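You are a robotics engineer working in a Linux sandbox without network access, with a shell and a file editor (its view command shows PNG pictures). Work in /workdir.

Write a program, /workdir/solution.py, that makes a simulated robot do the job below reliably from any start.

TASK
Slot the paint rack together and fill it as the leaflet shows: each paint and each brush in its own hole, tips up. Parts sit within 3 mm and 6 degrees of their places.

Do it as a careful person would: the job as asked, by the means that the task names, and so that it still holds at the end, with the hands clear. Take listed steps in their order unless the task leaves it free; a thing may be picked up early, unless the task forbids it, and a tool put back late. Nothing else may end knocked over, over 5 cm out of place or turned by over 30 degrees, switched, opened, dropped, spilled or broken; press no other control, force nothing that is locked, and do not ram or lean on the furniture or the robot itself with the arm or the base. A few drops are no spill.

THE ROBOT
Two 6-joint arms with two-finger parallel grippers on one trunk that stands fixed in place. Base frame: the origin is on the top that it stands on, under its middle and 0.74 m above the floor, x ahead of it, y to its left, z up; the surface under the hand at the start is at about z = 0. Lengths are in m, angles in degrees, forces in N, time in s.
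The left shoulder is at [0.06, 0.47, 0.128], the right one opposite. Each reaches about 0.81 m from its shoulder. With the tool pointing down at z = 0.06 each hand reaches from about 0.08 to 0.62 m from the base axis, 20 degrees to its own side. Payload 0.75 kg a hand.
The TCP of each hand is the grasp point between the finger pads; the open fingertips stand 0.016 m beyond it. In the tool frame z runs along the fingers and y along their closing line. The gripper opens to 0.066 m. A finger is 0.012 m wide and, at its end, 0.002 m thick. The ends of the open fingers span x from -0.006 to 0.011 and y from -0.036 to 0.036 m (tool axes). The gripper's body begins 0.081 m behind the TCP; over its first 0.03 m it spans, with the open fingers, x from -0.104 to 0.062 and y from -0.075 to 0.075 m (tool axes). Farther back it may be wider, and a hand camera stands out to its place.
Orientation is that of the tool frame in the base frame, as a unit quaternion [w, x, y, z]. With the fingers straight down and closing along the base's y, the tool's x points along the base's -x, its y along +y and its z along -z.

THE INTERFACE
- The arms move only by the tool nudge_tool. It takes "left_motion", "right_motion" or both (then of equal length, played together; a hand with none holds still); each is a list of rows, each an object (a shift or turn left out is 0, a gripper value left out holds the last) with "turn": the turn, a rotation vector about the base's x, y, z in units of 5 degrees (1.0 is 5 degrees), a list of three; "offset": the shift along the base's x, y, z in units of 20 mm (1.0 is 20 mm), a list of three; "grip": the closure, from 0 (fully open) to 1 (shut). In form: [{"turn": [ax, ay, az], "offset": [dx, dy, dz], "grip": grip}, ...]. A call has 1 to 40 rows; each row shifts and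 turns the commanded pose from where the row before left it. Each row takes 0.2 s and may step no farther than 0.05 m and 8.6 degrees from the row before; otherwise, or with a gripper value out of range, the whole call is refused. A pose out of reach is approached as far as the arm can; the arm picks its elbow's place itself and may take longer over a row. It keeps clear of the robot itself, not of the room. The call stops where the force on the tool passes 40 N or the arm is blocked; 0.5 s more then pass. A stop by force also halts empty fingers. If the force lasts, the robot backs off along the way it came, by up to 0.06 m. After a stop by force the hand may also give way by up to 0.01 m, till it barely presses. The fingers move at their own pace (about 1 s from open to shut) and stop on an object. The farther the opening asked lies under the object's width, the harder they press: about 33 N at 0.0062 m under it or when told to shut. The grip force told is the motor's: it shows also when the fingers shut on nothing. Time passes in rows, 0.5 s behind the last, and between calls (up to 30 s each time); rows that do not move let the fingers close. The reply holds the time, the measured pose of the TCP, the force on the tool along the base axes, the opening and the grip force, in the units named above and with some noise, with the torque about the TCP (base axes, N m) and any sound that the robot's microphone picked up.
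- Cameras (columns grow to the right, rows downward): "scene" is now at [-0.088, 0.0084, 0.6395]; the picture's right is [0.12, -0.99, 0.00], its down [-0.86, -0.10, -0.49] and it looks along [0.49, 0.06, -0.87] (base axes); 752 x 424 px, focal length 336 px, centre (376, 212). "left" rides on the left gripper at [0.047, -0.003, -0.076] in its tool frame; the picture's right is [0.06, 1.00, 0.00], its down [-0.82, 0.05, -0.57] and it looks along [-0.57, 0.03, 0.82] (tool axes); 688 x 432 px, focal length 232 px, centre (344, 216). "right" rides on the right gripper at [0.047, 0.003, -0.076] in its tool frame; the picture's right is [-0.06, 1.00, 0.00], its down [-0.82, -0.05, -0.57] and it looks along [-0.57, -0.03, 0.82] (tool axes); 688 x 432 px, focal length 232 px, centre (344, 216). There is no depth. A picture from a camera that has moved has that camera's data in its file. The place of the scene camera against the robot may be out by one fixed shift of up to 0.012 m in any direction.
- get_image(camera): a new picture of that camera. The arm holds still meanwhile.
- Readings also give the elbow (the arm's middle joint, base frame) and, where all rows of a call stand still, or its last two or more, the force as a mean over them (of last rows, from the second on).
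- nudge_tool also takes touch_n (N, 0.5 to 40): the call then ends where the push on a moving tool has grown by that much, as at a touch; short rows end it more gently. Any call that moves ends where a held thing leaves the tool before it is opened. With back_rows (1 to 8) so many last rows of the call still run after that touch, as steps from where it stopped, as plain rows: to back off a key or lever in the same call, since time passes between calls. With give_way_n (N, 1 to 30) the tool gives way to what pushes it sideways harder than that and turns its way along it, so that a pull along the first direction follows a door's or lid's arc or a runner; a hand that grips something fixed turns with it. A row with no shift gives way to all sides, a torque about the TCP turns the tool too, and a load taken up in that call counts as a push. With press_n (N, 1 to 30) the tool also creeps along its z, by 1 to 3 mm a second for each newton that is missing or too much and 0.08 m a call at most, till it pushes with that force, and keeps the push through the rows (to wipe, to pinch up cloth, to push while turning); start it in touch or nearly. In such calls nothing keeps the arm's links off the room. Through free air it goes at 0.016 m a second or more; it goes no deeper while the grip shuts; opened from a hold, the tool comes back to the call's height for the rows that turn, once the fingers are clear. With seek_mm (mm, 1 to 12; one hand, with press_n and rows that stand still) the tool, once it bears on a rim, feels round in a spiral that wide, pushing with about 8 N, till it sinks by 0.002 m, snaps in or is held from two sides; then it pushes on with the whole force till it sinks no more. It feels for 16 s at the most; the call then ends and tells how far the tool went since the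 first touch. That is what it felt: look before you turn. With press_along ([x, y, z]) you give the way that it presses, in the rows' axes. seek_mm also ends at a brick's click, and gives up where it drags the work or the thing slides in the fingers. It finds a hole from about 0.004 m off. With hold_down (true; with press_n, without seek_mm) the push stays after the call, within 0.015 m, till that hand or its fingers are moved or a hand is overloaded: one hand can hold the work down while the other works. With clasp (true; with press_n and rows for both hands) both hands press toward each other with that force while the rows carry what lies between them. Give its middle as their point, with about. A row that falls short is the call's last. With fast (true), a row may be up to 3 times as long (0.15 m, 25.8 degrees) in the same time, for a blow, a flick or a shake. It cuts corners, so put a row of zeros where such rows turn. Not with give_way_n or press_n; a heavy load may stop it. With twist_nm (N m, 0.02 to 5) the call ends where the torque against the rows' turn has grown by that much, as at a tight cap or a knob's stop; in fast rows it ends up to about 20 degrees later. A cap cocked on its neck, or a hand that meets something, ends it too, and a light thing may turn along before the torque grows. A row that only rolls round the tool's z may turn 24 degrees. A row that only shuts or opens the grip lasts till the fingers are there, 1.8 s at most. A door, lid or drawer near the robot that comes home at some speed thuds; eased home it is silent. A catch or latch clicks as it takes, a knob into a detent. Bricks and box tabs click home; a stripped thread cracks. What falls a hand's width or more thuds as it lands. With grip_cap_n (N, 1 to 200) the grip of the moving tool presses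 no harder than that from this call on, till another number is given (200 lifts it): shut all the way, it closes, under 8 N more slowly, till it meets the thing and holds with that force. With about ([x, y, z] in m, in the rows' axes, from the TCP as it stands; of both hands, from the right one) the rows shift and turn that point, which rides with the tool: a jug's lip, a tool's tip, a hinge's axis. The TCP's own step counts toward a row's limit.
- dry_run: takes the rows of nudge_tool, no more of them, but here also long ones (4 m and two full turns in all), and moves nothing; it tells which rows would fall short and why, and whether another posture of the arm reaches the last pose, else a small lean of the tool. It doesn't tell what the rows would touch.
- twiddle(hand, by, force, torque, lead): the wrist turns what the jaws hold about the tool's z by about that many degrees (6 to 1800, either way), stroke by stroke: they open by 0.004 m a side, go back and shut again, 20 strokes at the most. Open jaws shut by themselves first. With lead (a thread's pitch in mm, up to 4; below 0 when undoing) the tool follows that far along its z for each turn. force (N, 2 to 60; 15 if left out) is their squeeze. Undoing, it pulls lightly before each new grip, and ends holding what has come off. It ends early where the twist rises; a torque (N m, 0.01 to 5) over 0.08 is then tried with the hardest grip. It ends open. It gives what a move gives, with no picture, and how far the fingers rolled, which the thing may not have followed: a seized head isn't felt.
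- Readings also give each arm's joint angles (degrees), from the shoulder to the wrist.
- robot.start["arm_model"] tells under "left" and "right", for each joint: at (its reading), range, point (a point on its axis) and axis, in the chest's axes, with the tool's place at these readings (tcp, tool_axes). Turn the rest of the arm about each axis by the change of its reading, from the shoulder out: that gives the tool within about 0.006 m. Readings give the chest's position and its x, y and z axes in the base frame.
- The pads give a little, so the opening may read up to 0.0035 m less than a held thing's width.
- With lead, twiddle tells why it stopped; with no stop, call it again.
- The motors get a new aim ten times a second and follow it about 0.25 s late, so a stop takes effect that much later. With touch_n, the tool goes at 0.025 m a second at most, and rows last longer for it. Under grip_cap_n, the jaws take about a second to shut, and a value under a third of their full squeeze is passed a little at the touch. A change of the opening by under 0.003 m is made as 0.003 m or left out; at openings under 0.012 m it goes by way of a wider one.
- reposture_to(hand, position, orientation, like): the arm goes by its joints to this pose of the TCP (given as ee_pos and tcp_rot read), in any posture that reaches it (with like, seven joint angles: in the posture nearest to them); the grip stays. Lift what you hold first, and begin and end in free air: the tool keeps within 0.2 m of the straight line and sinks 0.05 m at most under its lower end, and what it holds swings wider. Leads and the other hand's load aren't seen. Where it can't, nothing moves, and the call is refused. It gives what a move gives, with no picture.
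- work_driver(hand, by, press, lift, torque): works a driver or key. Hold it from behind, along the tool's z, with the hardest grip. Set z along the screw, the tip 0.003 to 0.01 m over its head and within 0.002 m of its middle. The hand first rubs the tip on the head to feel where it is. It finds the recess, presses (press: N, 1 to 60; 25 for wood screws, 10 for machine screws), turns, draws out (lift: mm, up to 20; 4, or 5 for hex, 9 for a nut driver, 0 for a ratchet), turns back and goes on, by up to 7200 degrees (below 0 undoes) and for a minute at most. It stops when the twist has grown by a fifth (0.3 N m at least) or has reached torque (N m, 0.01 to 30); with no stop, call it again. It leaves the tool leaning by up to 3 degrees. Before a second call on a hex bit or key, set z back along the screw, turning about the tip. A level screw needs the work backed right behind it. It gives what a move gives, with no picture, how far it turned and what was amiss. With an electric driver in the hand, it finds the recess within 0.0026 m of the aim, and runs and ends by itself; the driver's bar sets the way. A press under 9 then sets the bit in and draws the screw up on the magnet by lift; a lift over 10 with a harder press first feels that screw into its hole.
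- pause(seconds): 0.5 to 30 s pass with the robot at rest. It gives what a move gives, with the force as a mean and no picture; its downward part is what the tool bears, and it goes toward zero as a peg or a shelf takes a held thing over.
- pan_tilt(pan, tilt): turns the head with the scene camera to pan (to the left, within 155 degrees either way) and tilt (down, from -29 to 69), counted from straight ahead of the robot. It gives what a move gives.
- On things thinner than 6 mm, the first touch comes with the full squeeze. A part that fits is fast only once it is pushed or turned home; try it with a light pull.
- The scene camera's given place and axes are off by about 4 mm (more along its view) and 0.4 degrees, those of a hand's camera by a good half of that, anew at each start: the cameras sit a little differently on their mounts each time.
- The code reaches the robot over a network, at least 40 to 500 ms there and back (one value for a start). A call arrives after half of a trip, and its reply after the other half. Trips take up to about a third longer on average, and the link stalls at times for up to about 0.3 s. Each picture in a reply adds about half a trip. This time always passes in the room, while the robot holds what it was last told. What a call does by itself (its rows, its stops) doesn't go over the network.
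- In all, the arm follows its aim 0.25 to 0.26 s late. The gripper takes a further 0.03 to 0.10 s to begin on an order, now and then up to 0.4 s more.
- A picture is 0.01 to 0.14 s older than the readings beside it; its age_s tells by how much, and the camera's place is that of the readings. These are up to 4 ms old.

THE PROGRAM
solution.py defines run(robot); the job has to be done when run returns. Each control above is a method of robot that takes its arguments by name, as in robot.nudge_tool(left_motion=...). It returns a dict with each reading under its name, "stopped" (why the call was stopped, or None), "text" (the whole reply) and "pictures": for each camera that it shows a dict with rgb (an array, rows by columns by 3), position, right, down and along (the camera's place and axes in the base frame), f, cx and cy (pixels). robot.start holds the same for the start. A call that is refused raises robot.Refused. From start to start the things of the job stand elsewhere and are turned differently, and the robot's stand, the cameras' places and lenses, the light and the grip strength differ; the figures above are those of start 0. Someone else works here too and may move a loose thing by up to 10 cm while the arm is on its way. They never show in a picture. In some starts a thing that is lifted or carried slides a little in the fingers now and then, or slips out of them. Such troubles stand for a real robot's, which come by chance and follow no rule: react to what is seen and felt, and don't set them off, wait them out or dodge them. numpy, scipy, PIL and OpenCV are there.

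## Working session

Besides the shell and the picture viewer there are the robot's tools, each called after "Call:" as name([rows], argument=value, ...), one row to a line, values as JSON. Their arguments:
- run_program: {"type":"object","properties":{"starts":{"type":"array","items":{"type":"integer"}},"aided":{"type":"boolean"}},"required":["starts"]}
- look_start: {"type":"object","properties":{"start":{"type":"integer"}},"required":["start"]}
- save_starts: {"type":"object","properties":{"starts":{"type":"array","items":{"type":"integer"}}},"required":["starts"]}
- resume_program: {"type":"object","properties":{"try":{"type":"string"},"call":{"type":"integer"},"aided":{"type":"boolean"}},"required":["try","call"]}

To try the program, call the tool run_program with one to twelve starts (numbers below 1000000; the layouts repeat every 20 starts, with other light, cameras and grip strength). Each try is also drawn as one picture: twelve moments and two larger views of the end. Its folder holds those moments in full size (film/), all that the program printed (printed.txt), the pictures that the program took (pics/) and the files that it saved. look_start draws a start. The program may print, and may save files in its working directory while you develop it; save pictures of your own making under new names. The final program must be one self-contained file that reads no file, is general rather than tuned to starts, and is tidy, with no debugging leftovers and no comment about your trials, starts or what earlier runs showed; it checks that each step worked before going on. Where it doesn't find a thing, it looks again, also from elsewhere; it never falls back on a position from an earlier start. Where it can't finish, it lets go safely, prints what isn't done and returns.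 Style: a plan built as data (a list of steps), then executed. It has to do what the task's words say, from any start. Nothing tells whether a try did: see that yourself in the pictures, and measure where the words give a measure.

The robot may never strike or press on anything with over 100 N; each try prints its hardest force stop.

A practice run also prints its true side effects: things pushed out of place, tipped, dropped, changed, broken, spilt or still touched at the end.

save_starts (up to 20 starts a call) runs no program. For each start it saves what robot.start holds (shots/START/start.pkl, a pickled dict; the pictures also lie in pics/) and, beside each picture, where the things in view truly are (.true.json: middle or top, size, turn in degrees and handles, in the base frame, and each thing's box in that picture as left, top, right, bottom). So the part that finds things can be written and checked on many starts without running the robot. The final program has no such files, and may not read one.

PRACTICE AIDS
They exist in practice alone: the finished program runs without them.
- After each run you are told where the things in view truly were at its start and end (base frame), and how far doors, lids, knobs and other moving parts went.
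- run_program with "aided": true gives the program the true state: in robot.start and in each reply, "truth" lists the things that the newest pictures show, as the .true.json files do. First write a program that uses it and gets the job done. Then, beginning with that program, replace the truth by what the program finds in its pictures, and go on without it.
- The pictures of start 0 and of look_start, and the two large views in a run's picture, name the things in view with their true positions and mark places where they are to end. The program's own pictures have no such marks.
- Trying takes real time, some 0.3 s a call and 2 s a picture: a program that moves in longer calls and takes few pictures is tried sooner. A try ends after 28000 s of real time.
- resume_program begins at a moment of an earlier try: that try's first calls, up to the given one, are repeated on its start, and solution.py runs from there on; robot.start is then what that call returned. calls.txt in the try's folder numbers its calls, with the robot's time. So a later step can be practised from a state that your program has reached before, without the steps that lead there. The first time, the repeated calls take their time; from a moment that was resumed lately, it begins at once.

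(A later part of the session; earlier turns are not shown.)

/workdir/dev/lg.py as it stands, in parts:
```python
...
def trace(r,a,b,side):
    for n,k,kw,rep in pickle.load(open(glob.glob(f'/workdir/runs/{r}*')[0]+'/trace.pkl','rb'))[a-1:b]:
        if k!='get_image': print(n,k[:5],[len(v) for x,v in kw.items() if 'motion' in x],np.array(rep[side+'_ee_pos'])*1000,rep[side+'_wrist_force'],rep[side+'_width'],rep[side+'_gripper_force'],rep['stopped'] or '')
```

```bash
cd /workdir; cat src/30_kit.py src/40_room.py; cat seg.sh issues.sh; cat dev/x_full.py
```

```text
# ------------------------------------------------------------------------------------------------
# The kit: shapes in mm, each upright on its z = 0 and turned as it is in the rack
# (x to the right as seen from the front, y to the back)
# ------------------------------------------------------------------------------------------------

@dataclass(eq=False)
class Shape:
    balls: np.ndarray           # middles and radii of balls that stand for it
    boxes: np.ndarray = None    # boards: low and high corners of the boxes they are made of
    rims: np.ndarray = None     # boards and labels: points on the faces' rims, the rims' directions, the faces' normals
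    profile: np.ndarray = None  # round things: heights, radii and slopes of the surface's normal
    creases: np.ndarray = None  # round things: heights, radii, bearings, and the slopes below and above

    @cached_property
    def bounds(self):
        if self.boxes is not None:
            return self.boxes[:, 0].min(0), self.boxes[:, 1].max(0)
        middles, radii = self.balls[:, :3], self.balls[:, 3:]
        return (middles - radii).min(0), (middles + radii).max(0)


def rectangle(x, y, wide, deep):
    return np.array([x, y]) + np.array([(-1, -1), (1, -1), (1, 1), (-1, 1)]) * (wide / 2, deep / 2)


def circle(x, y, diameter):
    angles = np.linspace(0, 2 * np.pi, diameter + 6, endpoint=False)
    return np.array([x, y]) + np.c_[np.cos(angles), np.sin(angles)] * diameter / 2 / np.cos(angles[1] / 2)


def packed(low, high, largest):
    """Balls that fill a box."""
    low, high = np.array(low, float), np.array(high, float)
    radius = min(largest, (high - low).min() / 2)
    counts = np.ceil((high - low - 2 * radius) / max(1.3 * radius, 9) - 0.01).astype(int) + 1
    rows = map(np.linspace, low + radius, high - radius, counts)
    return np.array([(*middle, radius) for middle in itertools.product(*rows)])


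def board(plane, thickness, outline, holes=(), blocks=None):
    """A cut board; `plane` is the frame in its middle that outline and holes are drawn in."""
    axes, middle = plane[:3, :3], plane[:3, 3]
    rims = []
    for loop in [np.array(outline, float)] + [hole[::-1] for hole in holes]:
        corners = loop @ axes[:, :2].T + middle
        for first, second in zip(corners, np.roll(corners, -1, 0)):
            count = max(1, int(length(second - first) / 2.3) - 1)
            for point, side in itertools.product(np.linspace(first, second, count + 2)[1:-1], (1, -1)):
                normal = side * axes[:, 2]
                rims.append([(point + normal * thickness / 2) * MM, side * unit(second - first), normal])
    blocks = blocks or [(*np.min(outline, 0), *np.max(outline, 0))]
    boxes = np.sort([carry(plane, [(a, b, -thickness / 2), (c, d, thickness / 2)]) for a, b, c, d in blocks], 1)
    balls = np.vstack([packed(low, high, 5) for low, high in boxes])
    return Shape(balls * MM, boxes * MM, np.array(rims))


def slab(wide, deep, high, holes=()):
    return board(shift(z=high / 2), high, rectangle(0, 0, wide, deep), holes)


def turned(*stations):
    """A round thing, from its heights and diameters."""
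    heights, radii = (np.array(stations, float) / (1, 2)).T
    z = np.arange(1, heights[-1], 1.5)
    slopes = (np.interp(z - 0.2, heights, radii) - np.interp(z + 0.2, heights, radii)) / 0.4
    profile = np.c_[z, np.interp(z, heights, radii), np.arctan(slopes)]
    bends = np.r_[-np.pi / 2, np.arctan2(-np.diff(radii), np.diff(heights)), np.pi / 2]
    creases = [(height * MM, radius * MM, bearing, below, above)
               for height, radius, below, above in zip(heights, radii, bends, bends[1:]) if above > below
               for bearing in np.linspace(0, 2 * np.pi, int(4 * radius) + 8, endpoint=False)]
    z = np.arange(radii[0], heights[-1] - radii[-1] + 1, 4)
    balls = np.c_[0 * z, 0 * z, z, np.hypot(z[:, None] - profile[:, 0], profile[:, 1]).min(1)]
    return Shape(balls * MM, profile=profile * (MM, MM, 1), creases=np.array(creases))


ALONG_RACK = pose(axes=np.c_[X, Z, -Y])
ACROSS_RACK = pose(axes=np.c_[Y, Z, X])
TAB_SLOTS = [rectangle(x, 0, 7, 17) for x in (-86, 86)]

BASE = slab(204, 128, 12, [rectangle(x, y, 6.6, 20.6) for x in (-86, 86) for y in (-30, 30)]
            + [rectangle(x, -31, 7, 7) for x in (-60, 60)])
RISER = slab(160, 40, 30)
SOCKETS = slab(160, 40, 30, [rectangle(x, 0, 7, 7) for x in (-50, 50)]).rims[len(RISER.rims):]
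RISER.rims = np.vstack([RISER.rims, SOCKETS[SOCKETS[:, 2, 2] < 0]])
UPPER_PLATE = slab(196, 44, 6, TAB_SLOTS + [circle(x, 0, 26) for x in (-60, -20, 20, 60)])
LOWER_PLATE = slab(196, 44, 6, TAB_SLOTS + [circle(x, 0, 26 if abs(x) < 40 else 9) for x in (-60, -20, 20, 60)])
SIDE_PANEL = board(ACROSS_RACK, 6,
                   [(-56, 9), (-40, 9), (-40, 0), (-20, 0), (-20, 9), (20, 9), (20, 0), (40, 0), (40, 9), (56, 9),
                    (56, 71), (50.5, 71), (50.5, 41), (43.5, 41), (43.5, 71), (26, 71), (26, 80.6), (10, 80.6),
                    (10, 71), (-6, 71), (-6, 39), (-23, 39), (-23, 48.6), (-39, 48.6), (-39, 39), (-56, 39)],
                   blocks=[(-56, 9, 56, 39), (-6, 9, 43.5, 71), (50.5, 9, 56, 71), (-40, 0, -20, 12),
                           (20, 0, 40, 12), (-39, 36, -23, 49), (10, 68, 26, 81)])
BACK_PANEL = board(ALONG_RACK, 6,
                   [(-98, 0), (-89.5, 0), (-89.5, 33), (-82.5, 33), (-82.5, 0), (82.5, 0), (82.5, 33), (89.5, 33),
                    (89.5, 0), (98, 0), (98, 100), (-98, 100)],
                   blocks=[(-98, 33, 98, 100), (-82.5, 0, 82.5, 36), (-98, 0, -89.5, 36), (89.5, 0, 98, 36)])
PANELS, PLATES = (SIDE_PANEL, BACK_PANEL), (UPPER_PLATE, LOWER_PLATE)
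BOTTLE = turned((0, 24), (46, 24), (53, 16.8), (67, 16.8), (70.5, 8.5), (79, 6.5))
BOTTLE.rims = np.array([(12 * MM * outward + height * MM * Z, side * np.cross(Z, outward), outward)
                        for height, side in ((7.2, 1), (23.6, -1)) for outward in unit(np.c_[circle(0, 0, 42), [0] * 48])])
BRUSH = turned((0, 3.6), (20, 5.4), (44, 6.7), (61, 7.1), (76, 9.5), (90, 10.4), (104, 10.4), (114, 6.3), (134, 5),
               (139, 5.2), (148, 0.8))
HOLDER, HOLDER_SLOTS = slab(110, 128, 25), (-42, 0, 42)
FULL_HOLDER = Shape(HOLDER.balls, rims=HOLDER.rims, boxes=np.vstack(
    [HOLDER.boxes, np.array([[(-62, y - 6, 25), (62, y + 6, 90)] for y in HOLDER_SLOTS]) * MM]))
BRUSH_STAND = slab(44, 96, 40)
LEAFLET = board(shift(z=5) @ spin(0, 60 * DEG), 1, rectangle(0, 150, 420, 300))
LEAFLET.boxes = np.array([[(-210, z / 2, z), (210, 195 if z else 20, z + 15)] for z in range(0, 265, 15)]) * MM
LEAFLET.balls = packed(*LEAFLET.boxes[0] / MM, 8) * MM


def same_looking_turns(shape):
    return spin(2, np.arange(0, 360, 360 if shape is SIDE_PANEL else 180 if shape.profile is None else 15) * DEG)


@dataclass(eq=False)
class Thing:
    name: str
    shape: Shape
    colour: str = "wood"
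    pose: np.ndarray = None
    riders: tuple = ()  # things that sit in it, with their poses counted from it
    last_seen: np.ndarray = None

    def lose(self):
        self.last_seen, self.pose = self.pose, None

    def at(self, frame):
        return Thing(self.name, self.shape, self.colour, frame, self.riders)

    @property
    def pieces(self):
        return [self, *(rider.at(self.pose @ rider.pose) for rider in self.riders)]

    @property
    def balls(self):
        return carry_balls(self.pose, self.shape.balls)

    @property
    def middle(self):
        return self.balls[:, :3].mean(0)


@dataclass(eq=False)
class Step:
    name: str
    shape: Shape
    colour: str
    place: tuple    # where its foot belongs in the rack (mm)
    entries: tuple  # the heights over that place (mm) at which it enters a slot or hole

    def takes(self, thing):
        return thing is not None and (thing.shape, thing.colour) == (self.shape, self.colour)

    def thing(self, frame=None):
        return Thing(self.name, self.shape, self.colour, frame)

    @property
    def rise(self):
        return max(self.entries[0] + 20, 52) * MM

    @property
    def seats(self):
        """The poses in the rack in which the thing is right."""
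        return pose(np.multiply(self.place, MM)) @ same_looking_turns(self.shape)


# ------------------------------------------------------------------------------------------------
# Solids: how near they come to each other, and what they hide
# ------------------------------------------------------------------------------------------------

FAR = 30 * MM
ARM_GUARD = 35 * MM  # the robot stops an arm that comes about this near to the other one's links
FINGERTIPS = np.array([4, 0, 14]) * MM


def finger_balls():
    """The finger on the tool's +y side, in mm, with the gripper shut."""
    heights = (-16, 0, 20, 28, 45, 60, 80)
    balls = []
    for height in (-15, -13, -10, -7, -3, 2, 8, 15, 23, 32, 42, 53, 66):
        inner = 0.085 * (height + 16)
        outer, low, high = (np.interp(height, heights, row) for row in (
            (2, 10, 19, 22, 26, 26, 26), (-1, -10, -20, -24, -27, -20, -20), (9, 13, 19, 21, 30, 20, 20)))
        radius = (outer - inner) / 2
        balls += [(x, inner + radius, -height, radius) for x in np.linspace(low + radius, high - radius, 4)]
    return np.array(balls)


FINGER = finger_balls() * MM
PALM = np.vstack([packed((-30, -77, -101), (26, 77, -74), 14), packed((-110, -27, -135), (-38, 27, -83), 20),
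                  [(52, 0, -81, 16), (35, 0, -95, 14), (-12, 0, -115, 28)]]) * MM
WRIST_BALLS = np.linspace((0, 0, -145, 42), (0, 0, -205, 42), 4) * MM
FOREARM_BALLS = np.linspace((0, 0, 0, 45), (0, 0, 250, 30), 11) * MM
UPPER_ARM_BALLS = packed((-20, -50, 130), (30, 50, 325), 25) * MM


def carry_balls(frame, balls):
    middles = carry(frame, balls[:, :3])
    return np.concatenate([middles, np.broadcast_to(balls[:, 3:], middles.shape[:-1] + (1,))], -1)


def hand_balls(opening):
    finger = FINGER + (0, opening / 2, 0, 0)
    return np.vstack([finger, finger * (1, -1, 1, 1), PALM])


def arm_parts(arm, joints, opening):
    """The frames of an arm's hand, wrist, forearm and upper arm, each with its balls."""
    upper, fore, tool = (arm.stand @ link for link in arm.links(joints + arm.zeros))
    return [(tool, hand_balls(opening)), (tool, WRIST_BALLS), (fore, FOREARM_BALLS), (upper, UPPER_ARM_BALLS)]


def arm_solids(arm, joints, opening, guard=ARM_GUARD):
    return [cluster("arm", balls + (0, 0, 0, margin), frame)
            for (frame, balls), margin in zip(arm_parts(arm, joints, opening), (0, guard, guard, guard))]


def cluster(name, balls, frame=np.eye(4)):
    return Thing(name, Shape(np.array(balls, float)), pose=frame)


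def block(name, low, high, frame=np.eye(4)):
    return Thing(name, Shape(None, np.array([[low, high]], float)), pose=frame)


def clearance(balls, solids):
    """For each set of balls in a stack, the least gap to the solids, up to FAR."""
    flat = balls.reshape(-1, 4)
    middles, radii = np.ascontiguousarray(flat[:, :3].T), flat[:, 3].copy()
    gaps = np.full(len(flat), FAR)
    for solid in solids:
        low, high = solid.shape.bounds
        back = inverse(solid.pose)
        local = back[:3, :3] @ middles + back[:3, 3:]
        outside = np.abs(local - (low + high)[:, None] / 2) - (high - low)[:, None] / 2
        near = np.flatnonzero(outside.max(0) - radii < gaps)
        points, shape = local.T[near], solid.shape
        if shape.boxes is not None:
            beyond = np.maximum(shape.boxes[:, 0] - points[:, None], points[:, None] - shape.boxes[:, 1])
            distance = length(np.maximum(beyond, 0)) + np.minimum(beyond.max(2), 0)
        else:
            distance = cdist(points, shape.balls[:, :3]) - shape.balls[:, 3]
        gaps[near] = np.minimum(gaps[near], distance.min(1) - radii[near])
    return gaps.reshape(balls.shape[:-1]).min(-1)


def hidden(points, eye, solids):
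    """Which of the points lie behind one of the solids, seen from the eye."""
    out = np.zeros(len(points), bool)
    if not len(points):
        return out
    centre = points.mean(0)
    sight, extent = eye - centre, length(points - centre).max()
    for solid in solids:
        low, high = solid.shape.bounds
        offset = carry(solid.pose, (low + high) / 2) - centre
        if length(offset - sight * np.clip(offset @ sight / (sight @ sight), 0, 1)) > extent + length(high - low) / 2:
            continue
        back, shape = inverse(solid.pose), solid.shape
        starts = carry(back, points)
        ways = carry(back, eye) - starts + 1e-9
        if shape.boxes is not None:
            walls = shape.boxes + np.array([[0.3], [-0.3]]) * MM
            times = (walls[:, :, :, None] - starts.T.copy()) / ways.T.copy()
            enter, leave = np.minimum(times[:, 0], times[:, 1]).max(1), np.maximum(times[:, 0], times[:, 1]).min(1)
            out |= (np.maximum(enter, 0) < np.minimum(leave, 1)).any(0)
        else:
            middles, reach, ways = shape.balls[:, :3], length(ways)[:, None], unit(ways)
            along = ways @ middles.T - (ways * starts).sum(1)[:, None]
            inside = cdist(starts, middles, "sqeuclidean") - along ** 2 < (shape.balls[:, 3] - 0.4 * MM) ** 2
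            out |= (inside & (along > 0) & (along < reach - shape.balls[:, 3])).any(1)
    return out


#!/bin/bash
awk "/^STEP/{p=0} /^STEP $2/{p=1} p" /workdir/runs/$1*/printed.txt | grep -v -e '^$' -e '^   \.' | cut -c1-130 | head -${3:-14}
#!/bin/bash
# only the unusual lines of a batch
for d in $(ls -d /workdir/runs/${1}*); do echo "== $(basename $d)"; grep -v -e '^$' -e '^   \.' -e '^  fit' -e '^  closed' -e '^STEP' -e 'lower True' -e '^ route [0-9]* [^>]*$' $d/printed.txt | sed -E 's/^FOUND 5[0-9] ([0-9]+) .*/&/' | awk '/^FOUND (4|5)[0-9] / && !/NONE/ {next} {print}' | cut -c1-${2:-170} | uniq -c | sed 's/^ *1 //'; done
import pickle,time,traceback
np.set_printoptions(suppress=True,linewidth=200,legacy='1.25',precision=1)
def show(T): return np.round(np.r_[T[:3,3]*1000,Rotation.from_matrix(T[:3,:3]).as_euler('xyz')/DEG],1)
class Spy:
    def __init__(s,r): s.r=r; s.start=r.start; s.Refused=r.Refused; s.truth={}; s.note(r.start); s.last=None; s.n=0; s.t=0; s.trace=[]
    def note(s,rep):
        for t in rep.get('truth') or []: s.truth[(t['name'],tuple(t['centre']) if 'side' in t['name'] else 0)]=t
    def __getattr__(s,k):
        def f(**kw):
            s.n+=1; rep=getattr(s.r,k)(**kw); s.note(rep); s.last=rep; s.t=rep.get('time',s.t)
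            s.trace.append((s.n,k,kw,{a:b for a,b in rep.items() if a!='pictures'}))
            x=[l for l in rep['text'].split('\n') if not l.startswith(('left_','right_','chest','head','time','left joints','right joints','stops so far'))]
            if x and k!='get_image': print('  !!',s.n,x,rep['left_width'],rep['right_width'])
            return rep
        return f
LOG=[]; W=[]
_fit=fit
def fit(t,views,others,pivot,spread):
    f=_fit(t,views,others,pivot,spread)
    if not W[0].quiet>1: print('   . fit' if W[0].quiet else '  fit',t.name,[v.id for v in views],difference(t.pose,f.pose)/UNITS,round(f.match,2),int(f.edges))
    return f
_fw=fit_widely
def fit_widely(t,views,*a):
    q=W[0].quiet; W[0].quiet=2; f=_fw(t,views,*a); W[0].quiet=q; k='side' if 'side' in t.name else t.name.split()[0]
    c=[x['centre'] for v in views for x in LOG[v.id]['truth'] or [] if k in x['name']]; e=min([carry(f.pose,np.mean(t.shape.bounds,0))-x for x in c],key=length,default=np.zeros(3))/MM
    if q<2: print('  fitw',t.name,[v.id for v in views],difference(t.pose,f.pose)/UNITS,round(f.match,2),int(f.edges),'err',e)
    return f
_Worker=Worker
class Worker(_Worker):
    seat=None; quiet=0
    def __init__(s,r,*a): W.append(s); _Worker.__init__(s,Spy(r),*a)
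    def view_from(s,a):
        v=_Worker.view_from(s,a); v.id=len(LOG); v.cam=a.side if a else 'scene'
        LOG.append(dict({k:x for k,x in v.__dict__.items() if k not in('colours','layers')},things=[(t.name,t.pose) for t in s.solids()],truth=s.robot.last.get('truth'),call=s.robot.n,tools=[x.tool for x in s.arms])); return v
    def lower(s,a,seat,*e):
        n=s.robot.n; s.seat=seat
        try: r=_Worker.lower(s,a,seat,*e)
        finally: s.seat=None
        print(' lower',r,n,s.robot.n-n,show(inverse(seat)@a.held.pose),'tips',carry(inverse(a.in_hand),FINGERTIPS)/MM,a.opening); return r
    def send(s,a,*k,**kw):
        r=_Worker.send(s,a,*k,**kw)
        if s.seat is not None: print('   .',s.robot.n,show(inverse(s.seat)@a.held.pose),s.robot.last[a.side+'_wrist_force'])
        return r
    def get_hold(s,t,H):
        print(' route',s.robot.n,'>'.join(f"{'_' if not h.in_the_air and h is not H[-1] else ''}{h.arm.side[0]}{np.round(carry(h.grasp.tool,FINGERTIPS)/MM).astype(int).tolist()}w{h.grasp.width*1000:.0f}l{np.arccos(-h.grasp.tool[2,2].clip(-1,1))/DEG:.0f}".replace(' ','') for h in H)); return _Worker.get_hold(s,t,H)
    def close_on(s,t,h):
        n=s.robot.n
        try: _Worker.close_on(s,t,h)
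        finally: print('  closed',n,s.robot.n-n,show(inverse(t.pose@h.grasp.tool)@h.arm.tool),h.arm.opening)
    def review(s,T,V):
        s.quiet=1
        try: _Worker.review(s,T,V)
        finally: s.quiet=0
        if s.strayed: print('GONE',[t.name for t in s.strayed],V[0].id,V[-1].id)
    def put_down(s,t,P):
        print('PUT DOWN',t.name,s.robot.n); return _Worker.put_down(s,t,P)
    def identify(s,V):
        M=s.missing()+list(s.strayed); pickle.dump(([LOG[v.id] for v in V],list(s.robot.truth.values())),open(f'survey{s.robot.n}.pkl','wb')); s.quiet=2; t0=time.process_time(); _Worker.identify(s,V)
        print('FOUND',s.robot.n,round(time.process_time()-t0),'; '.join(t.name+(' NONE' if t.pose is None else f" {show(t.pose) if len(M)<5 else ''}{refine(t,V,s.solids([t])).match:.2f}") for t in M)); s.quiet=0
    def check_rack(s):
        s.quiet=1; _Worker.check_rack(s)
    def carry_out(s,p):
        print('STEP',p.name,s.robot.n,round(s.robot.t),round(time.time()-T0)); return _Worker.carry_out(s,p)
_run=run; T0=time.time()
def run(robot):
    try: _run(robot)
    except Exception: print(traceback.format_exc())
    print('END',W[0].robot.n,round(time.time()-T0),round(time.process_time()))
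    pickle.dump(LOG,open('log.pkl','wb')); pickle.dump(W[0].robot.trace,open('trace.pkl','wb')); print('\n'*3000)
```

```bash
cd /workdir; ./seg.sh 026_start62 lower 40 | grep -v 'hardest press'; cat dev/lg.py; ls runs/026_start62 | head -30
```

```text
STEP lower plate 355 725 772
 route 363 r[0,0,3]w14l0
  fit lower plate [100] [ 0.   0.  -0.1  0.1 -0.2 -0. ] 0.99 283
  fit lower plate [101] [-0.   0.1  0.1  0.  -0.1  0. ] 0.99 233
  closed 369 13 [ -1.1   2.2 -58.   -0.5  -0.8  -1.1] 0.0367
lower plate: the fingers did not close on it
STEP lower plate 385 780 807
 route 391 r[0,0,3]w14l0
  fit lower plate [105] [ 3.1  1.5 -0.1 -0.  -0.1  2.2] 0.99 291
  fit lower plate [106] [-0.2 -0.  -0.1  0.   0.1 -0.1] 0.99 233
  closed 398 13 [  3.2  -0.2 -57.7   0.3   0.6  -0.6] 0.0367
lower plate: the fingers did not close on it
STEP lower plate 414 832 841
 route 421 r[0,0,3]w44l0
  fit lower plate [110] [ 0.4 -0.3 -0.9  0.1 -0.5 -0. ] 0.98 259
  fit lower plate [111] [ 0.1  0.1 -0.   0.1  0.1  0. ] 0.99 252
  closed 427 11 [-0.1 -1.7  0.4 -0.4  0.3  0.8] 0.0433
DROP lower kick 440 [ 201.4 -288.5   64.9  -21.9    0.2  111. ]
lower plate: the lower plate slipped out of the fingers
STEP lower plate 446 895 873
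FOUND 498 3 lower plate [ 208.6 -286.3    8.3  -23.     0.   113.4]0.92
  TRUE lower {(0.207, -0.294, 0.011): (-67.0, 23)}
 route 498 r[0,0,3]w44l0
  fit lower plate [129] [ 0.1 -0.1  0.   0.3 -0.5 -0.1] 0.99 258
  fit lower plate [130] [-0.   0.2  0.  -0.1  0.1  0.1] 0.97 252
  !! 506 ['stopped in row 5 (right hand): the force on the tool passed its limit at 45 N (the readings are from after the stop); t
  closed 504 2 [-0.8 -0.9 -3.   0.2 -0.2 -0.6] 0.0577
lower plate: the right arm stopped: stopped in row 5 (right hand): the force on the tool passed its limit at 45 N (the readings ar
GAVE UP lower plate
Not done: lower plate, upper plate, black paint, grey paint, white paint, yellow paint, brown paint, green paint, orange brush, te
END 515 965 66
import sys; sys.path.insert(0,'/workdir')
from dev.vt import *
import glob,types
np.set_printoptions(precision=1)
SH={p.name:(p.shape,p.colour) for p in PLAN}; SH.update({'base':(BASE,'wood'),'holder':(HOLDER,'wood'),'leaflet':(LEAFLET,'white'),'brush stand':(BRUSH_STAND,'wood')})
def files(L,d):
    F={c:sorted(glob.glob(f'{d}/pics/*{c}.png'),key=lambda x:(len(x),x))[1:] for c in('left','right','scene')}
    for l in L:
        if F[l['cam']]: l['file']=F[l['cam']].pop(0)
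    return L
def log(r): d=glob.glob(f'/workdir/runs/{r}*')[0]; return files(pickle.load(open(d+'/log.pkl','rb')),d)
def things(l): return {n:Thing(n,*SH[n],p) for n,p in l['things']}
def truth(l,k): return [t for t in l['truth'] or [] if k in t['name']]
def pic(l,name,sc=4,over=True,T=None):
    D=things(l); t=D.pop(name); v=load(l)
    if T is not None: t=t.at(T)
    a=draw(v,[t],list(D.values()),sc=sc,mask=False,crop=False) if over else cv2.resize(v.rgb[:,:,::-1],None,fx=sc,fy=sc,interpolation=cv2.INTER_CUBIC)
    lo,hi=t.shape.bounds; P=(v.pixels(carry(t.pose,np.array(list(itertools.product(*zip(lo,hi))))))+.5)*sc
    lo=np.clip(P.min(0)-20,0,v.size*sc-40).astype(int); hi=np.clip(P.max(0)+20,40,v.size*sc).astype(int); return a[lo[1]:hi[1],lo[0]:hi[0]]
def strip(ims,f='v/a.jpg',H=520,W=300):
    ims=[a if a.shape[0]>a.shape[1] else np.rot90(a) for a in ims]; ims=[cv2.resize(a,None,fx=min(1,H/a.shape[0],W/a.shape[1]),fy=min(1,H/a.shape[0],W/a.shape[1]),interpolation=3) for a in ims]
    h=max(i.shape[0] for i in ims); im=np.hstack([np.pad(i,((0,h-i.shape[0]),(0,2),(0,0))) for i in ims]); cv2.imwrite('/workdir/'+f,(255*(im/255)**.75).astype('u1'))
def trace(r,a,b,side):
    for n,k,kw,rep in pickle.load(open(glob.glob(f'/workdir/runs/{r}*')[0]+'/trace.pkl','rb'))[a-1:b]:
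        if k!='get_image': print(n,k[:5],[len(v) for x,v in kw.items() if 'motion' in x],np.array(rep[side+'_ee_pos'])*1000,rep[side+'_wrist_force'],rep[side+'_width'],rep[side+'_gripper_force'],rep['stopped'] or '')
calls.txt
film
film.png
log.pkl
pics
printed.txt
solution.py
survey298.pkl
survey498.pkl
survey55.pkl
trace.pkl
```

```bash
cd /workdir; cat src/20_arm.py src/65_fallen.py
```

```text
# ------------------------------------------------------------------------------------------------
# An arm: its links, how it truly differs from its readings, and how its soft joints follow
# ------------------------------------------------------------------------------------------------

UPPER_ARM, ELBOW_CRANK, FOREARM, WRIST_TO_TCP = 0.3, 0.05955, 0.3, 0.1997
JOINT_LOW = np.array([-60, -95, 24, -168, 14, -170]) * DEG
JOINT_HIGH = np.array([150, 66, 165, 168, 122, 170]) * DEG
FULL_OPENING = 0.066
FINGERS_DOWN = spin(1, np.pi)

# Spread of: the stand's shift and tilt, the joints' zeros, the camera's shift and turn on its mount.
ERROR_SPREAD = np.r_[np.array([8, 8, 2]) * MM, np.array([0.5, 0.5, 0.8, 0.6, 0.6, 2.5, 2.5, 3]) * DEG,
                     np.array([1.5, 1.5, 4]) * MM, np.array([0.15, 0.15, 0.15]) * DEG]


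class Arm:
    def __init__(self, side, start):
        model = start["arm_model"][side]
        self.side = side
        self.sign = 1 if side == "right" else -1
        self.shoulder = np.add(model["point"][1], (0, 0, start["chest position"][2]))
        self.joints = np.delete(model["at"], 2) * DEG
        self.reported_mount = inverse(self.read_pose(self.joints)) @ reported_pose(start["pictures"][side])
        self.aim, self.aim_known = self.joints, False
        self.opening = start[side + "_width"]
        self.held, self.in_hand = None, np.eye(4)
        self.sightings = []
        self.set_errors(np.zeros(len(ERROR_SPREAD)))

    def set_errors(self, errors):
        self.errors = errors
        self.stand = pose(self.shoulder + errors[:3], turn_matrix([*errors[3:5], 0]))
        self.zeros = errors[5:11]
        self.mount = self.reported_mount @ pose(errors[11:14], turn_matrix(errors[14:17]))

    def links(self, joints):
        """The frames of the upper arm, the forearm and the tool, counted from the shoulder."""
        waist, lift, elbow, roll, bend, twist = np.moveaxis(joints, -1, 0)
        upper = spin(2, self.sign * waist) @ spin(1, lift)
        fore = upper @ shift(ELBOW_CRANK, 0, UPPER_ARM) @ spin(1, elbow)
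        wrist = fore @ shift(z=FOREARM) @ spin(2, self.sign * roll) @ spin(1, bend)
        return upper, fore, wrist @ spin(2, self.sign * twist) @ shift(z=WRIST_TO_TCP)

    def solve(self, tool):
        """Joint angles for a tool pose counted from the shoulder; a stretched arm if it is too far."""
        wrist = carry(tool, (0, 0, -WRIST_TO_TCP))
        upper, span = np.hypot(UPPER_ARM, ELBOW_CRANK), length(wrist)
        waist = np.arctan2(wrist[..., 1], wrist[..., 0])
        slope = np.arctan2(length(wrist[..., :2]), wrist[..., 2])
        at_shoulder = np.arccos(np.clip((upper ** 2 + span ** 2 - FOREARM ** 2) / (2 * upper * span), -1, 1))
        at_wrist = np.arccos(np.clip((FOREARM ** 2 + span ** 2 - upper ** 2) / (2 * FOREARM * span), -1, 1))
        lift = slope - at_shoulder - np.arctan2(ELBOW_CRANK, UPPER_ARM)
        rest = spin(1, -slope - at_wrist) @ spin(2, -waist) @ tool
        return np.stack([self.sign * waist, lift, slope + at_wrist - lift,
                         self.sign * np.arctan2(rest[..., 1, 2], rest[..., 0, 2]),
                         np.arccos(np.clip(rest[..., 2, 2], -1, 1)),
                         self.sign * np.arctan2(rest[..., 2, 1], -rest[..., 2, 0])], -1)

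    def read_pose(self, joints):
        return pose(self.shoulder) @ self.links(joints)[2]

    def read_joints(self, tool):
        return self.solve(pose(-self.shoulder) @ tool)

    def tool_at(self, joints):
        """Where the tool truly is when the joints read so."""
        return self.stand @ self.links(joints + self.zeros)[2]

    def joints_for(self, tool):
        """What the joints read when the tool truly is there."""
        return self.solve(inverse(self.stand) @ tool) - self.zeros

    @property
    def tool(self):
        return self.tool_at(self.joints)

    @property
    def load(self):
        return carry_balls(self.in_hand, self.held.shape.balls) if self.held else None

    @staticmethod
    def within_range(joints, slack=0.0):
        return ((joints > JOINT_LOW - slack) & (joints < JOINT_HIGH + slack)).all(-1)

    def take_readings(self, reply):
        """Joins the joint angles with the finer reading of the tool's pose."""
        joints = np.delete(reply[self.side + "_joint angles"], 2) * DEG
        w, *vector = reply[self.side + "_tcp_rot"]
        read = pose(reply[self.side + "_ee_pos"], Rotation.from_quat([*vector, w]).as_matrix())
        here, noise = self.read_pose(joints), np.repeat([1e-4, 8e-4], 3)
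        slopes = difference(here, self.read_pose(joints + 1e-5 * np.eye(6))) / 1e-5 / noise
        self.joints = joints + np.linalg.solve(slopes @ slopes.T + np.eye(6) / 5e-4 ** 2,
                                               slopes @ (difference(here, read) / noise))
        self.opening = reply[self.side + "_width"]

    def calibrate(self, joints, camera):
        """Adds a true pose of the hand's camera and fits the arm's errors to all of them."""
        self.sightings.append((joints, camera))
        all_joints, cameras = map(np.array, zip(*self.sightings))
        noise = np.repeat([0.2 * MM, 0.04 * DEG], 3)

        def misfit(scaled):
            self.set_errors(scaled * ERROR_SPREAD)
            return np.r_[(difference(self.tool_at(all_joints) @ self.mount, cameras) / noise).ravel(), scaled]

        fit = least_squares(misfit, self.errors / ERROR_SPREAD, loss="soft_l1", f_scale=3, max_nfev=15)
        self.set_errors(fit.x * ERROR_SPREAD)

    def dead_band(self, joints):
        """How far the aim has to lie from each joint to move it down (first row) or up in angle."""
        wrist = carry(self.links(joints)[1], (0, 0, FOREARM))
        lever = length(wrist[:2]) / 0.5
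        return np.array([[-0.24, -0.1 - 1.7 * lever, -0.9, -0.2, -0.3, -0.2],
                         [0.08, 0.15 - 0.5 * lever, -0.05, 0.2, 0.3, 0.15]]) * DEG

    def aims_along(self, postures):
        """The aims that draw the joints through the postures."""
        lead, aims = self.aim - self.joints, []
        for before, joints in zip([self.joints, *postures], postures):
            lead = np.clip(lead + 8 * (joints - before), *self.dead_band(joints))
            aims.append(joints + lead)
        return aims

    def aim_toward(self, goal, carried, tolerance):
        """The next aim that brings a frame carried by the tool nearer to its goal. As few joints as
        will do are stirred, harder each time that they stick; the others rest in their dead bands."""
        here = self.tool @ carried
        wanted = difference(here, goal) / tolerance
        slopes = difference(here, self.tool_at(self.joints + 1e-4 * np.eye(6)) @ carried) / 1e-4 / tolerance
        stirred = np.array(list(itertools.product((0, 1), repeat=6)))
        effects = stirred[:, :, None] * slopes
        steps = np.linalg.solve(effects @ np.swapaxes(effects, 1, 2) + np.eye(6) / DEG ** 2,
                                effects @ wanted[:, None])[..., 0]
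        costs = length(steps @ slopes - wanted) ** 2 + length(steps / DEG) ** 2 + stirred @ (1, 3, 1.5, 2, 3, 1)
        step = steps[np.argmin(costs)]
        low, high = self.dead_band(self.joints)
        rest, half = self.joints + (low + high) / 2, (high - low) / 2
        push = np.clip(np.sign(step) * (self.aim - rest) + 0.05 * DEG, 0.8 * half, half + 0.6 * DEG)
        return rest + np.sign(step) * push + 0.7 * np.clip(step, -2 * DEG, 2 * DEG)


# ------------------------------------------------------------------------------------------------
# Finding a fallen thing, which may lean anyhow: poses are fitted to the edges that nothing explains
# ------------------------------------------------------------------------------------------------

DIRECTIONS = 12


def direction_of(du, dv):
    return np.round(np.arctan2(dv, du) / np.pi * DIRECTIONS).astype(int) % DIRECTIONS


def distance_maps(view, u, v, directions):
    """For each direction, how far each pixel is from the nearest of the edge points that runs about so."""
    maps = np.ones((DIRECTIONS, *view.size[::-1]), np.uint8)
    for aside in (-1, 0, 1):
        maps[(directions + aside) % DIRECTIONS, v, u] = 0
    return np.array([cv2.distanceTransform(each, cv2.DIST_L2, 3) for each in maps])


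def clues(view, colour, others):
    """Where a view of the table shows the colour, and distance maps of the edges that belong neither to
    the others nor to the mat."""
    v, u = np.indices(view.size[::-1]).reshape(2, -1)
    rays = np.c_[(np.c_[u, v] - view.centre) / view.focus, np.ones(len(u))] @ view.camera[:3, :3].T
    ground = view.eye + rays * view.eye[2] / np.maximum(-rays[:, 2:], 0.1)
    backdrop = [each for each in others if each.shape is LEAFLET or each.name == "wall"]
    in_the_open = (view.shows(ground) & ~hidden(ground, view.eye, backdrop)).reshape(view.labels.shape)

    edges = [edges_of(each, view.eye) for each in others if each.shape in STANCES]
    points, across, _ = map(np.concatenate, zip(*edges))
    shown = view.shows(points) & ~hidden(points, view.eye, others)
    explained = distance_maps(view, *np.round(view.pixels(points[shown])).astype(int).T,
                              direction_of(*(across[shown] @ view.camera[:3, :2]).T))
    shades = np.clip(130 * np.log(view.colours * view.balance / 40 + 1), 0, 255).astype(np.uint8)
    off_mat = cv2.dilate((~bluish(view.colours)).astype(np.uint8), np.ones((5, 5)))
    v, u = np.nonzero(cv2.Canny(shades, 30, 50, L2gradient=True) & off_mat & in_the_open)
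    slopes = cv2.Sobel(shades, cv2.CV_32F, 1, 0, ksize=5) + 1j * cv2.Sobel(shades, cv2.CV_32F, 0, 1, ksize=5)
    normals = np.sqrt((slopes[v, u] ** 2).sum(1))
    directions = direction_of(normals.real, normals.imag)
    kept = explained[directions, v, u] > 2
    return stand_for(view.labels, colour) & in_the_open, distance_maps(view, u[kept], v[kept], directions[kept])


def edge_probes(shape, random, count):
    """Points on a shape's edges or its axis, the edges' directions there, and how far aside they show."""
    if shape.profile is None:
        points, along, _ = np.moveaxis(random.choice(shape.rims, count), 1, 0)
        return points, along, np.zeros((count, 1))
    heights, radii, _ = random.choice(shape.profile, count).T[..., None]
    return heights * Z, random.choice((-1, 1), (count, 1)) * Z, radii


def fallen_poses(thing, views, others, random):
    """Rough poses, the best first, in which the thing may have come to lie near where it was last seen."""
    centre = thing.at(thing.last_seen).middle * (1, 1, 0) + 40 * MM * Z
    views = nearest_views(random.normal(centre, (0.04, 0.04, 0.01), (50, 3)), views)
    evidence = [(view, *clues(view, thing.colour, others)) for view in views]
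    from_middle, size = pose(-thing.at(UPRIGHT).middle), np.ptp(thing.shape.bounds, axis=0)
    core = carry_balls(from_middle, random.choice(thing.shape.balls, 30)) * (1, 1, 1, 0)

    def merits(frames, blur):
        points, along, radii = edge_probes(thing.shape, random, int(np.clip(1e6 / len(frames), 30, 200)))
        points, along = carry(frames @ from_middle, points), carry(pose(axes=frames[:, :3, :3]), along)
        total = 0
        for view, coloured, distances in evidence:
            across = unit(np.cross(along, points - view.eye))
            u, v = np.clip(view.pixels(points + radii * across) + 0.5, 0, view.size - 1).astype(int).T
            misses = distances[direction_of(*(across @ view.camera[:3, :2]).T), v, u].T
            total += np.maximum(1 - misses * length(points - view.eye) / view.focus / blur, 0).mean(1)
            if thing.colour != "wood":
                total += 0.6 * view.read(coloured, points + 0.6 * radii * across).mean(0)
        return total * (clearance(carry_balls(frames, core)[:, :, None], others) > -blur / 2).mean(1)

    frames = pose(random.normal(centre, (0.05, 0.05, 0.02), (50000, 3)), Rotation.random(50000, random).as_matrix())
    frames = frames[np.argsort(-merits(frames, 20 * MM))]
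    for count, blur in zip(np.geomspace(3000, 100, 10).astype(int), np.geomspace(18 * MM, 4 * MM, 10)):
        slant = frames[:, :3, :3] @ (size if thing.shape.profile is None else size * Z)
        cells = np.round(np.c_[frames[:, :3, 3], slant / 2] / (20 * MM))
        frames = frames[np.sort(np.unique(cells, axis=0, return_index=True)[1])[:count]]
        steps = np.vstack([np.zeros(6), random.normal(0, 0.35 * blur, (15, 6))])
        trials = frames[:, None] @ pose(steps[:, :3], turn_matrix(2 * steps[:, 3:] / np.sqrt(size @ size - size ** 2)))
        scores = merits(trials.reshape(-1, 4, 4), blur).reshape(len(frames), -1)
        frames = trials[np.arange(len(frames)), scores.argmax(1)][np.argsort(-scores.max(1))]
    return frames @ from_middle


def search_where_lost(thing, views, others, random):
    """The pose that the thing has been given, unless the pictures bear out a clearly better one."""
    def refined(rough):
        if thing.shape in PLATES and rough[2, 2] < 0:
            rough = rough @ shift(z=6 * MM) @ spin(0, np.pi)
        for spread in (4, 2):
            posed = thing.at(rough)
            found = fit(posed, nearest_views(posed.balls[:, :3], views), others,
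                        pose(posed.middle, rough[:3, :3]), [spread] * 6)
            rough = found.pose
        return found

    to_beat = 0.06 + (GOOD_MATCH if thing.pose is None else refine(thing, views, others).match)
    fits = map(refined, fallen_poses(thing, views, others, random)[:50] if to_beat < 0.9 else [])
    fits = [found for found in fits if found.match > to_beat and found.edges > 150]
    return max(fits, key=lambda found: found.support).pose if fits else thing.pose
```

```bash
cd /workdir; python3 - <<'E'
from dev.lg import *
trace('026_start62',367,384,'right')
print()
trace('026_start62',502,510,'right')
E
```

```text
367 nudge [8] [ 194.  -283.6   50.2] [-1.8, 0.5, 4.7] 0.0367 0.2 
368 pause [] [ 194.  -283.7   49.9] [-1.0, 0.5, 6.0] 0.0367 0.0 
370 nudge [4] [ 197.9 -281.2   40.9] [0.0, 1.5, 4.3] 0.0367 0.2 
371 nudge [5] [ 203.1 -277.9   31.4] [-7.1, -3.6, 18.3] 0.0371 1.0 
372 nudge [1] [ 203.5 -277.7   31.2] [-3.8, -0.3, 20.3] 0.0367 0.2 
373 nudge [1] [ 203.6 -277.6   31. ] [-2.7, -4.6, 17.9] 0.0367 0.1 
374 nudge [1] [ 203.6 -277.6   30.9] [-2.3, 2.2, 18.7] 0.0367 0.1 
375 nudge [1] [ 204.4 -277.3   31.2] [-5.1, -4.6, 12.5] 0.0371 0.4 
376 nudge [1] [ 204.5 -276.9   31.1] [-2.8, -4.0, 18.6] 0.0371 1.1 
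377 nudge [1] [ 204.5 -277.    31.4] [2.1, 4.1, 10.9] 0.0371 0.1 
378 nudge [1] [ 203.3 -277.4   31.3] [3.3, 5.9, 8.3] 0.0367 0.1 
379 nudge [1] [ 203.  -277.7   31.1] [0.1, 2.0, 16.8] 0.0367 0.1 
380 nudge [1] [ 201.8 -277.2   31.1] [0.3, -0.9, -2.2] 0.0367 0.0 
381 nudge [1] [ 201.9 -277.1   31.3] [0.9, 0.4, -1.2] 0.0367 0.0 
382 nudge [14] [ 180.6 -287.2   81.8] [1.6, 0.8, -6.9] 0.0367 0.0 
383 pause [] [ 180.6 -286.9   82.2] [2.5, 1.2, -6.3] 0.0367 0.0 
384 nudge [1] [ 180.9 -286.7   82.4] [1.4, 1.8, -6.0] 0.0367 0.2 

502 nudge [8] [ 188.1 -289.3   48.5] [-0.9, 0.4, 4.4] 0.0581 0.2 
503 pause [] [ 188.1 -289.5   48.2] [-1.4, 0.3, 4.7] 0.0581 0.1 
505 nudge [4] [ 191.5 -287.5   39.3] [-1.4, 1.4, 5.4] 0.0581 0.0 
506 nudge [5] [ 195.4 -284.9   29.1] [-4.4, -2.9, 5.1] 0.0577 0.0 stopped in row 5 (right hand): the force on the tool passed its limit at 45 N (the readings are from after the stop); the commanded pose is now the measured one
507 pause [] [ 195.5 -284.9   29.2] [-2.6, -3.7, 4.8] 0.0581 0.5 
508 nudge [1] [ 195.5 -284.9   29.2] [-2.0, -4.1, 3.7] 0.0581 0.1 
509 nudge [1] [ 195.8 -285.    29.4] [0.3, -0.5, -3.9] 0.0581 0.0 
510 nudge [1] [ 196.8 -283.4   31. ] [2.5, 1.0, -4.0] 0.0659 0.1 
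```

```bash
cd /workdir; python3 - <<'E'
from dev.lg import *
L=log('026_start62')
ims=[pic(L[i],'lower plate',sc=2,over=False) for i in (100,129)]
cv2.imwrite('v/a.jpg',np.vstack([cv2.resize(a,(800,int(a.shape[0]*800/a.shape[1]))) for a in ims]))
for i in (100,129):
    for t in L[i]['truth']:
        if 'rest' in t['name'] or 'lower' in t['name'] or 'upper' in t['name']: print({k:v for k,v in t.items() if k!='box'})
E
for r in runs/0*_start22 runs/0*_start42 ; do echo $r; ./seg.sh $(basename $r) lower 24 | grep -v -e fit | head -16; done
```

```text
{'name': 'upper hole plate', 'centre': [0.368, -0.227, 0.01], 'size': [0.196, 0.044, 0.006], 'yaw': 89.0, 'tilt': 19, 'foot_top_z': [0.0, 0.02]}
{'name': 'lower hole plate', 'centre': [0.209, -0.286, 0.012], 'size': [0.196, 0.044, 0.006], 'yaw': -69.0, 'tilt': 25, 'foot_top_z': [0.0, 0.024]}
{'name': 'ribbed parts rest', 'centre': [0.281, -0.22, 0.007], 'size': [0.172, 0.13, 0.014], 'yaw': -90.0, 'tilt': 0, 'foot_top_z': [0.0, 0.014]}
{'name': 'upper hole plate', 'centre': [0.375, -0.227, 0.003], 'size': [0.196, 0.044, 0.006], 'yaw': 91.0, 'tilt': 0, 'foot_top_z': [0.0, 0.006]}
{'name': 'lower hole plate', 'centre': [0.207, -0.294, 0.011], 'size': [0.196, 0.044, 0.006], 'yaw': -67.0, 'tilt': 23, 'foot_top_z': [0.0, 0.023]}
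{'name': 'ribbed parts rest', 'centre': [0.288, -0.214, 0.007], 'size': [0.172, 0.13, 0.014], 'yaw': -89.0, 'tilt': 0, 'foot_top_z': [0.0, 0.014]}
runs/018_start22
STEP lower plate 232 417 341
 route 237 r[0,0,3]w14l0
  closed 239 15 [ -7.2   2.7 -57.7  -0.7  -1.   -0.7] 0.03
lower plate: the fingers did not close on it
STEP lower plate 306 531 407
 route 312 r[0,0,3]w14l0
  closed 314 15 [ -9.2   2.6 -56.5  -0.5  -0.5  -0.7] 0.03
lower plate: the fingers did not close on it
STEP lower plate 330 578 428
 route 334 r[0,0,3]w14l0
  closed 336 15 [ -9.8   3.4 -58.5  -0.1  -0.6  -0.9] 0.03
lower plate: the fingers did not close on it
STEP lower plate 352 609 443
 route 356 r[0,0,3]w14l0
  closed 358 16 [-11.8   0.6 -58.   -0.5   0.4  -1.6] 0.03
lower plate: the fingers did not close on it
runs/023_start22
STEP lower plate 304 477 633
 route 312 r[0,0,3]w14l0
  closed 318 13 [ -4.6   1.2 -56.6  -0.6  -0.3  -0.6] 0.0297
lower plate: the fingers did not close on it
STEP lower plate 392 602 816
 route 401 r[0,0,3]w14l0
  closed 408 13 [  5.   -1.4 -57.1   0.8   1.4  -0.6] 0.0297
lower plate: the fingers did not close on it
STEP lower plate 424 662 883
 route 431 r[0,0,3]w14l8
  closed 437 13 [ -3.3   1.8 -59.    0.4  -1.   -0.6] 0.0297
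lower plate: the fingers did not close on it
STEP lower plate 453 708 941
 route 459 r[0,0,3]w14l16
  closed 465 13 [ -3.    2.4 -58.6   0.2  -0.5  -1.1] 0.0297
lower plate: the fingers did not close on it
runs/024_start42
STEP lower plate 392 592 505
 route 400 r[0,0,3]w14l0
  closed 406 11 [-0.3  0.1 -0.7 -0.1  0.   0.2] 0.0133
DROP lower way 422 [ 220.9 -152.7  108.5  -15.1    1.1  109.9]
lower plate: the lower plate slipped out of the fingers
STEP lower plate 427 645 546
FOUND 479 3 lower plate [ 222.1 -120.6   13.4    1.7    1.   156.7]0.89
  TRUE lower {(0.221, -0.122, 0.017): (-23.0, 2)}
 route 479 r[0,0,3]w14l8
  closed 485 3 [-0.3 -0.8  0.7  0.2 -0.2 -0.1] 0.0137
 lower True 502 19 [ 0.1 -0.3 -0.   0.4 -0.3  0. ] tips [-0.1  0.6  2.3] 0.0133
```

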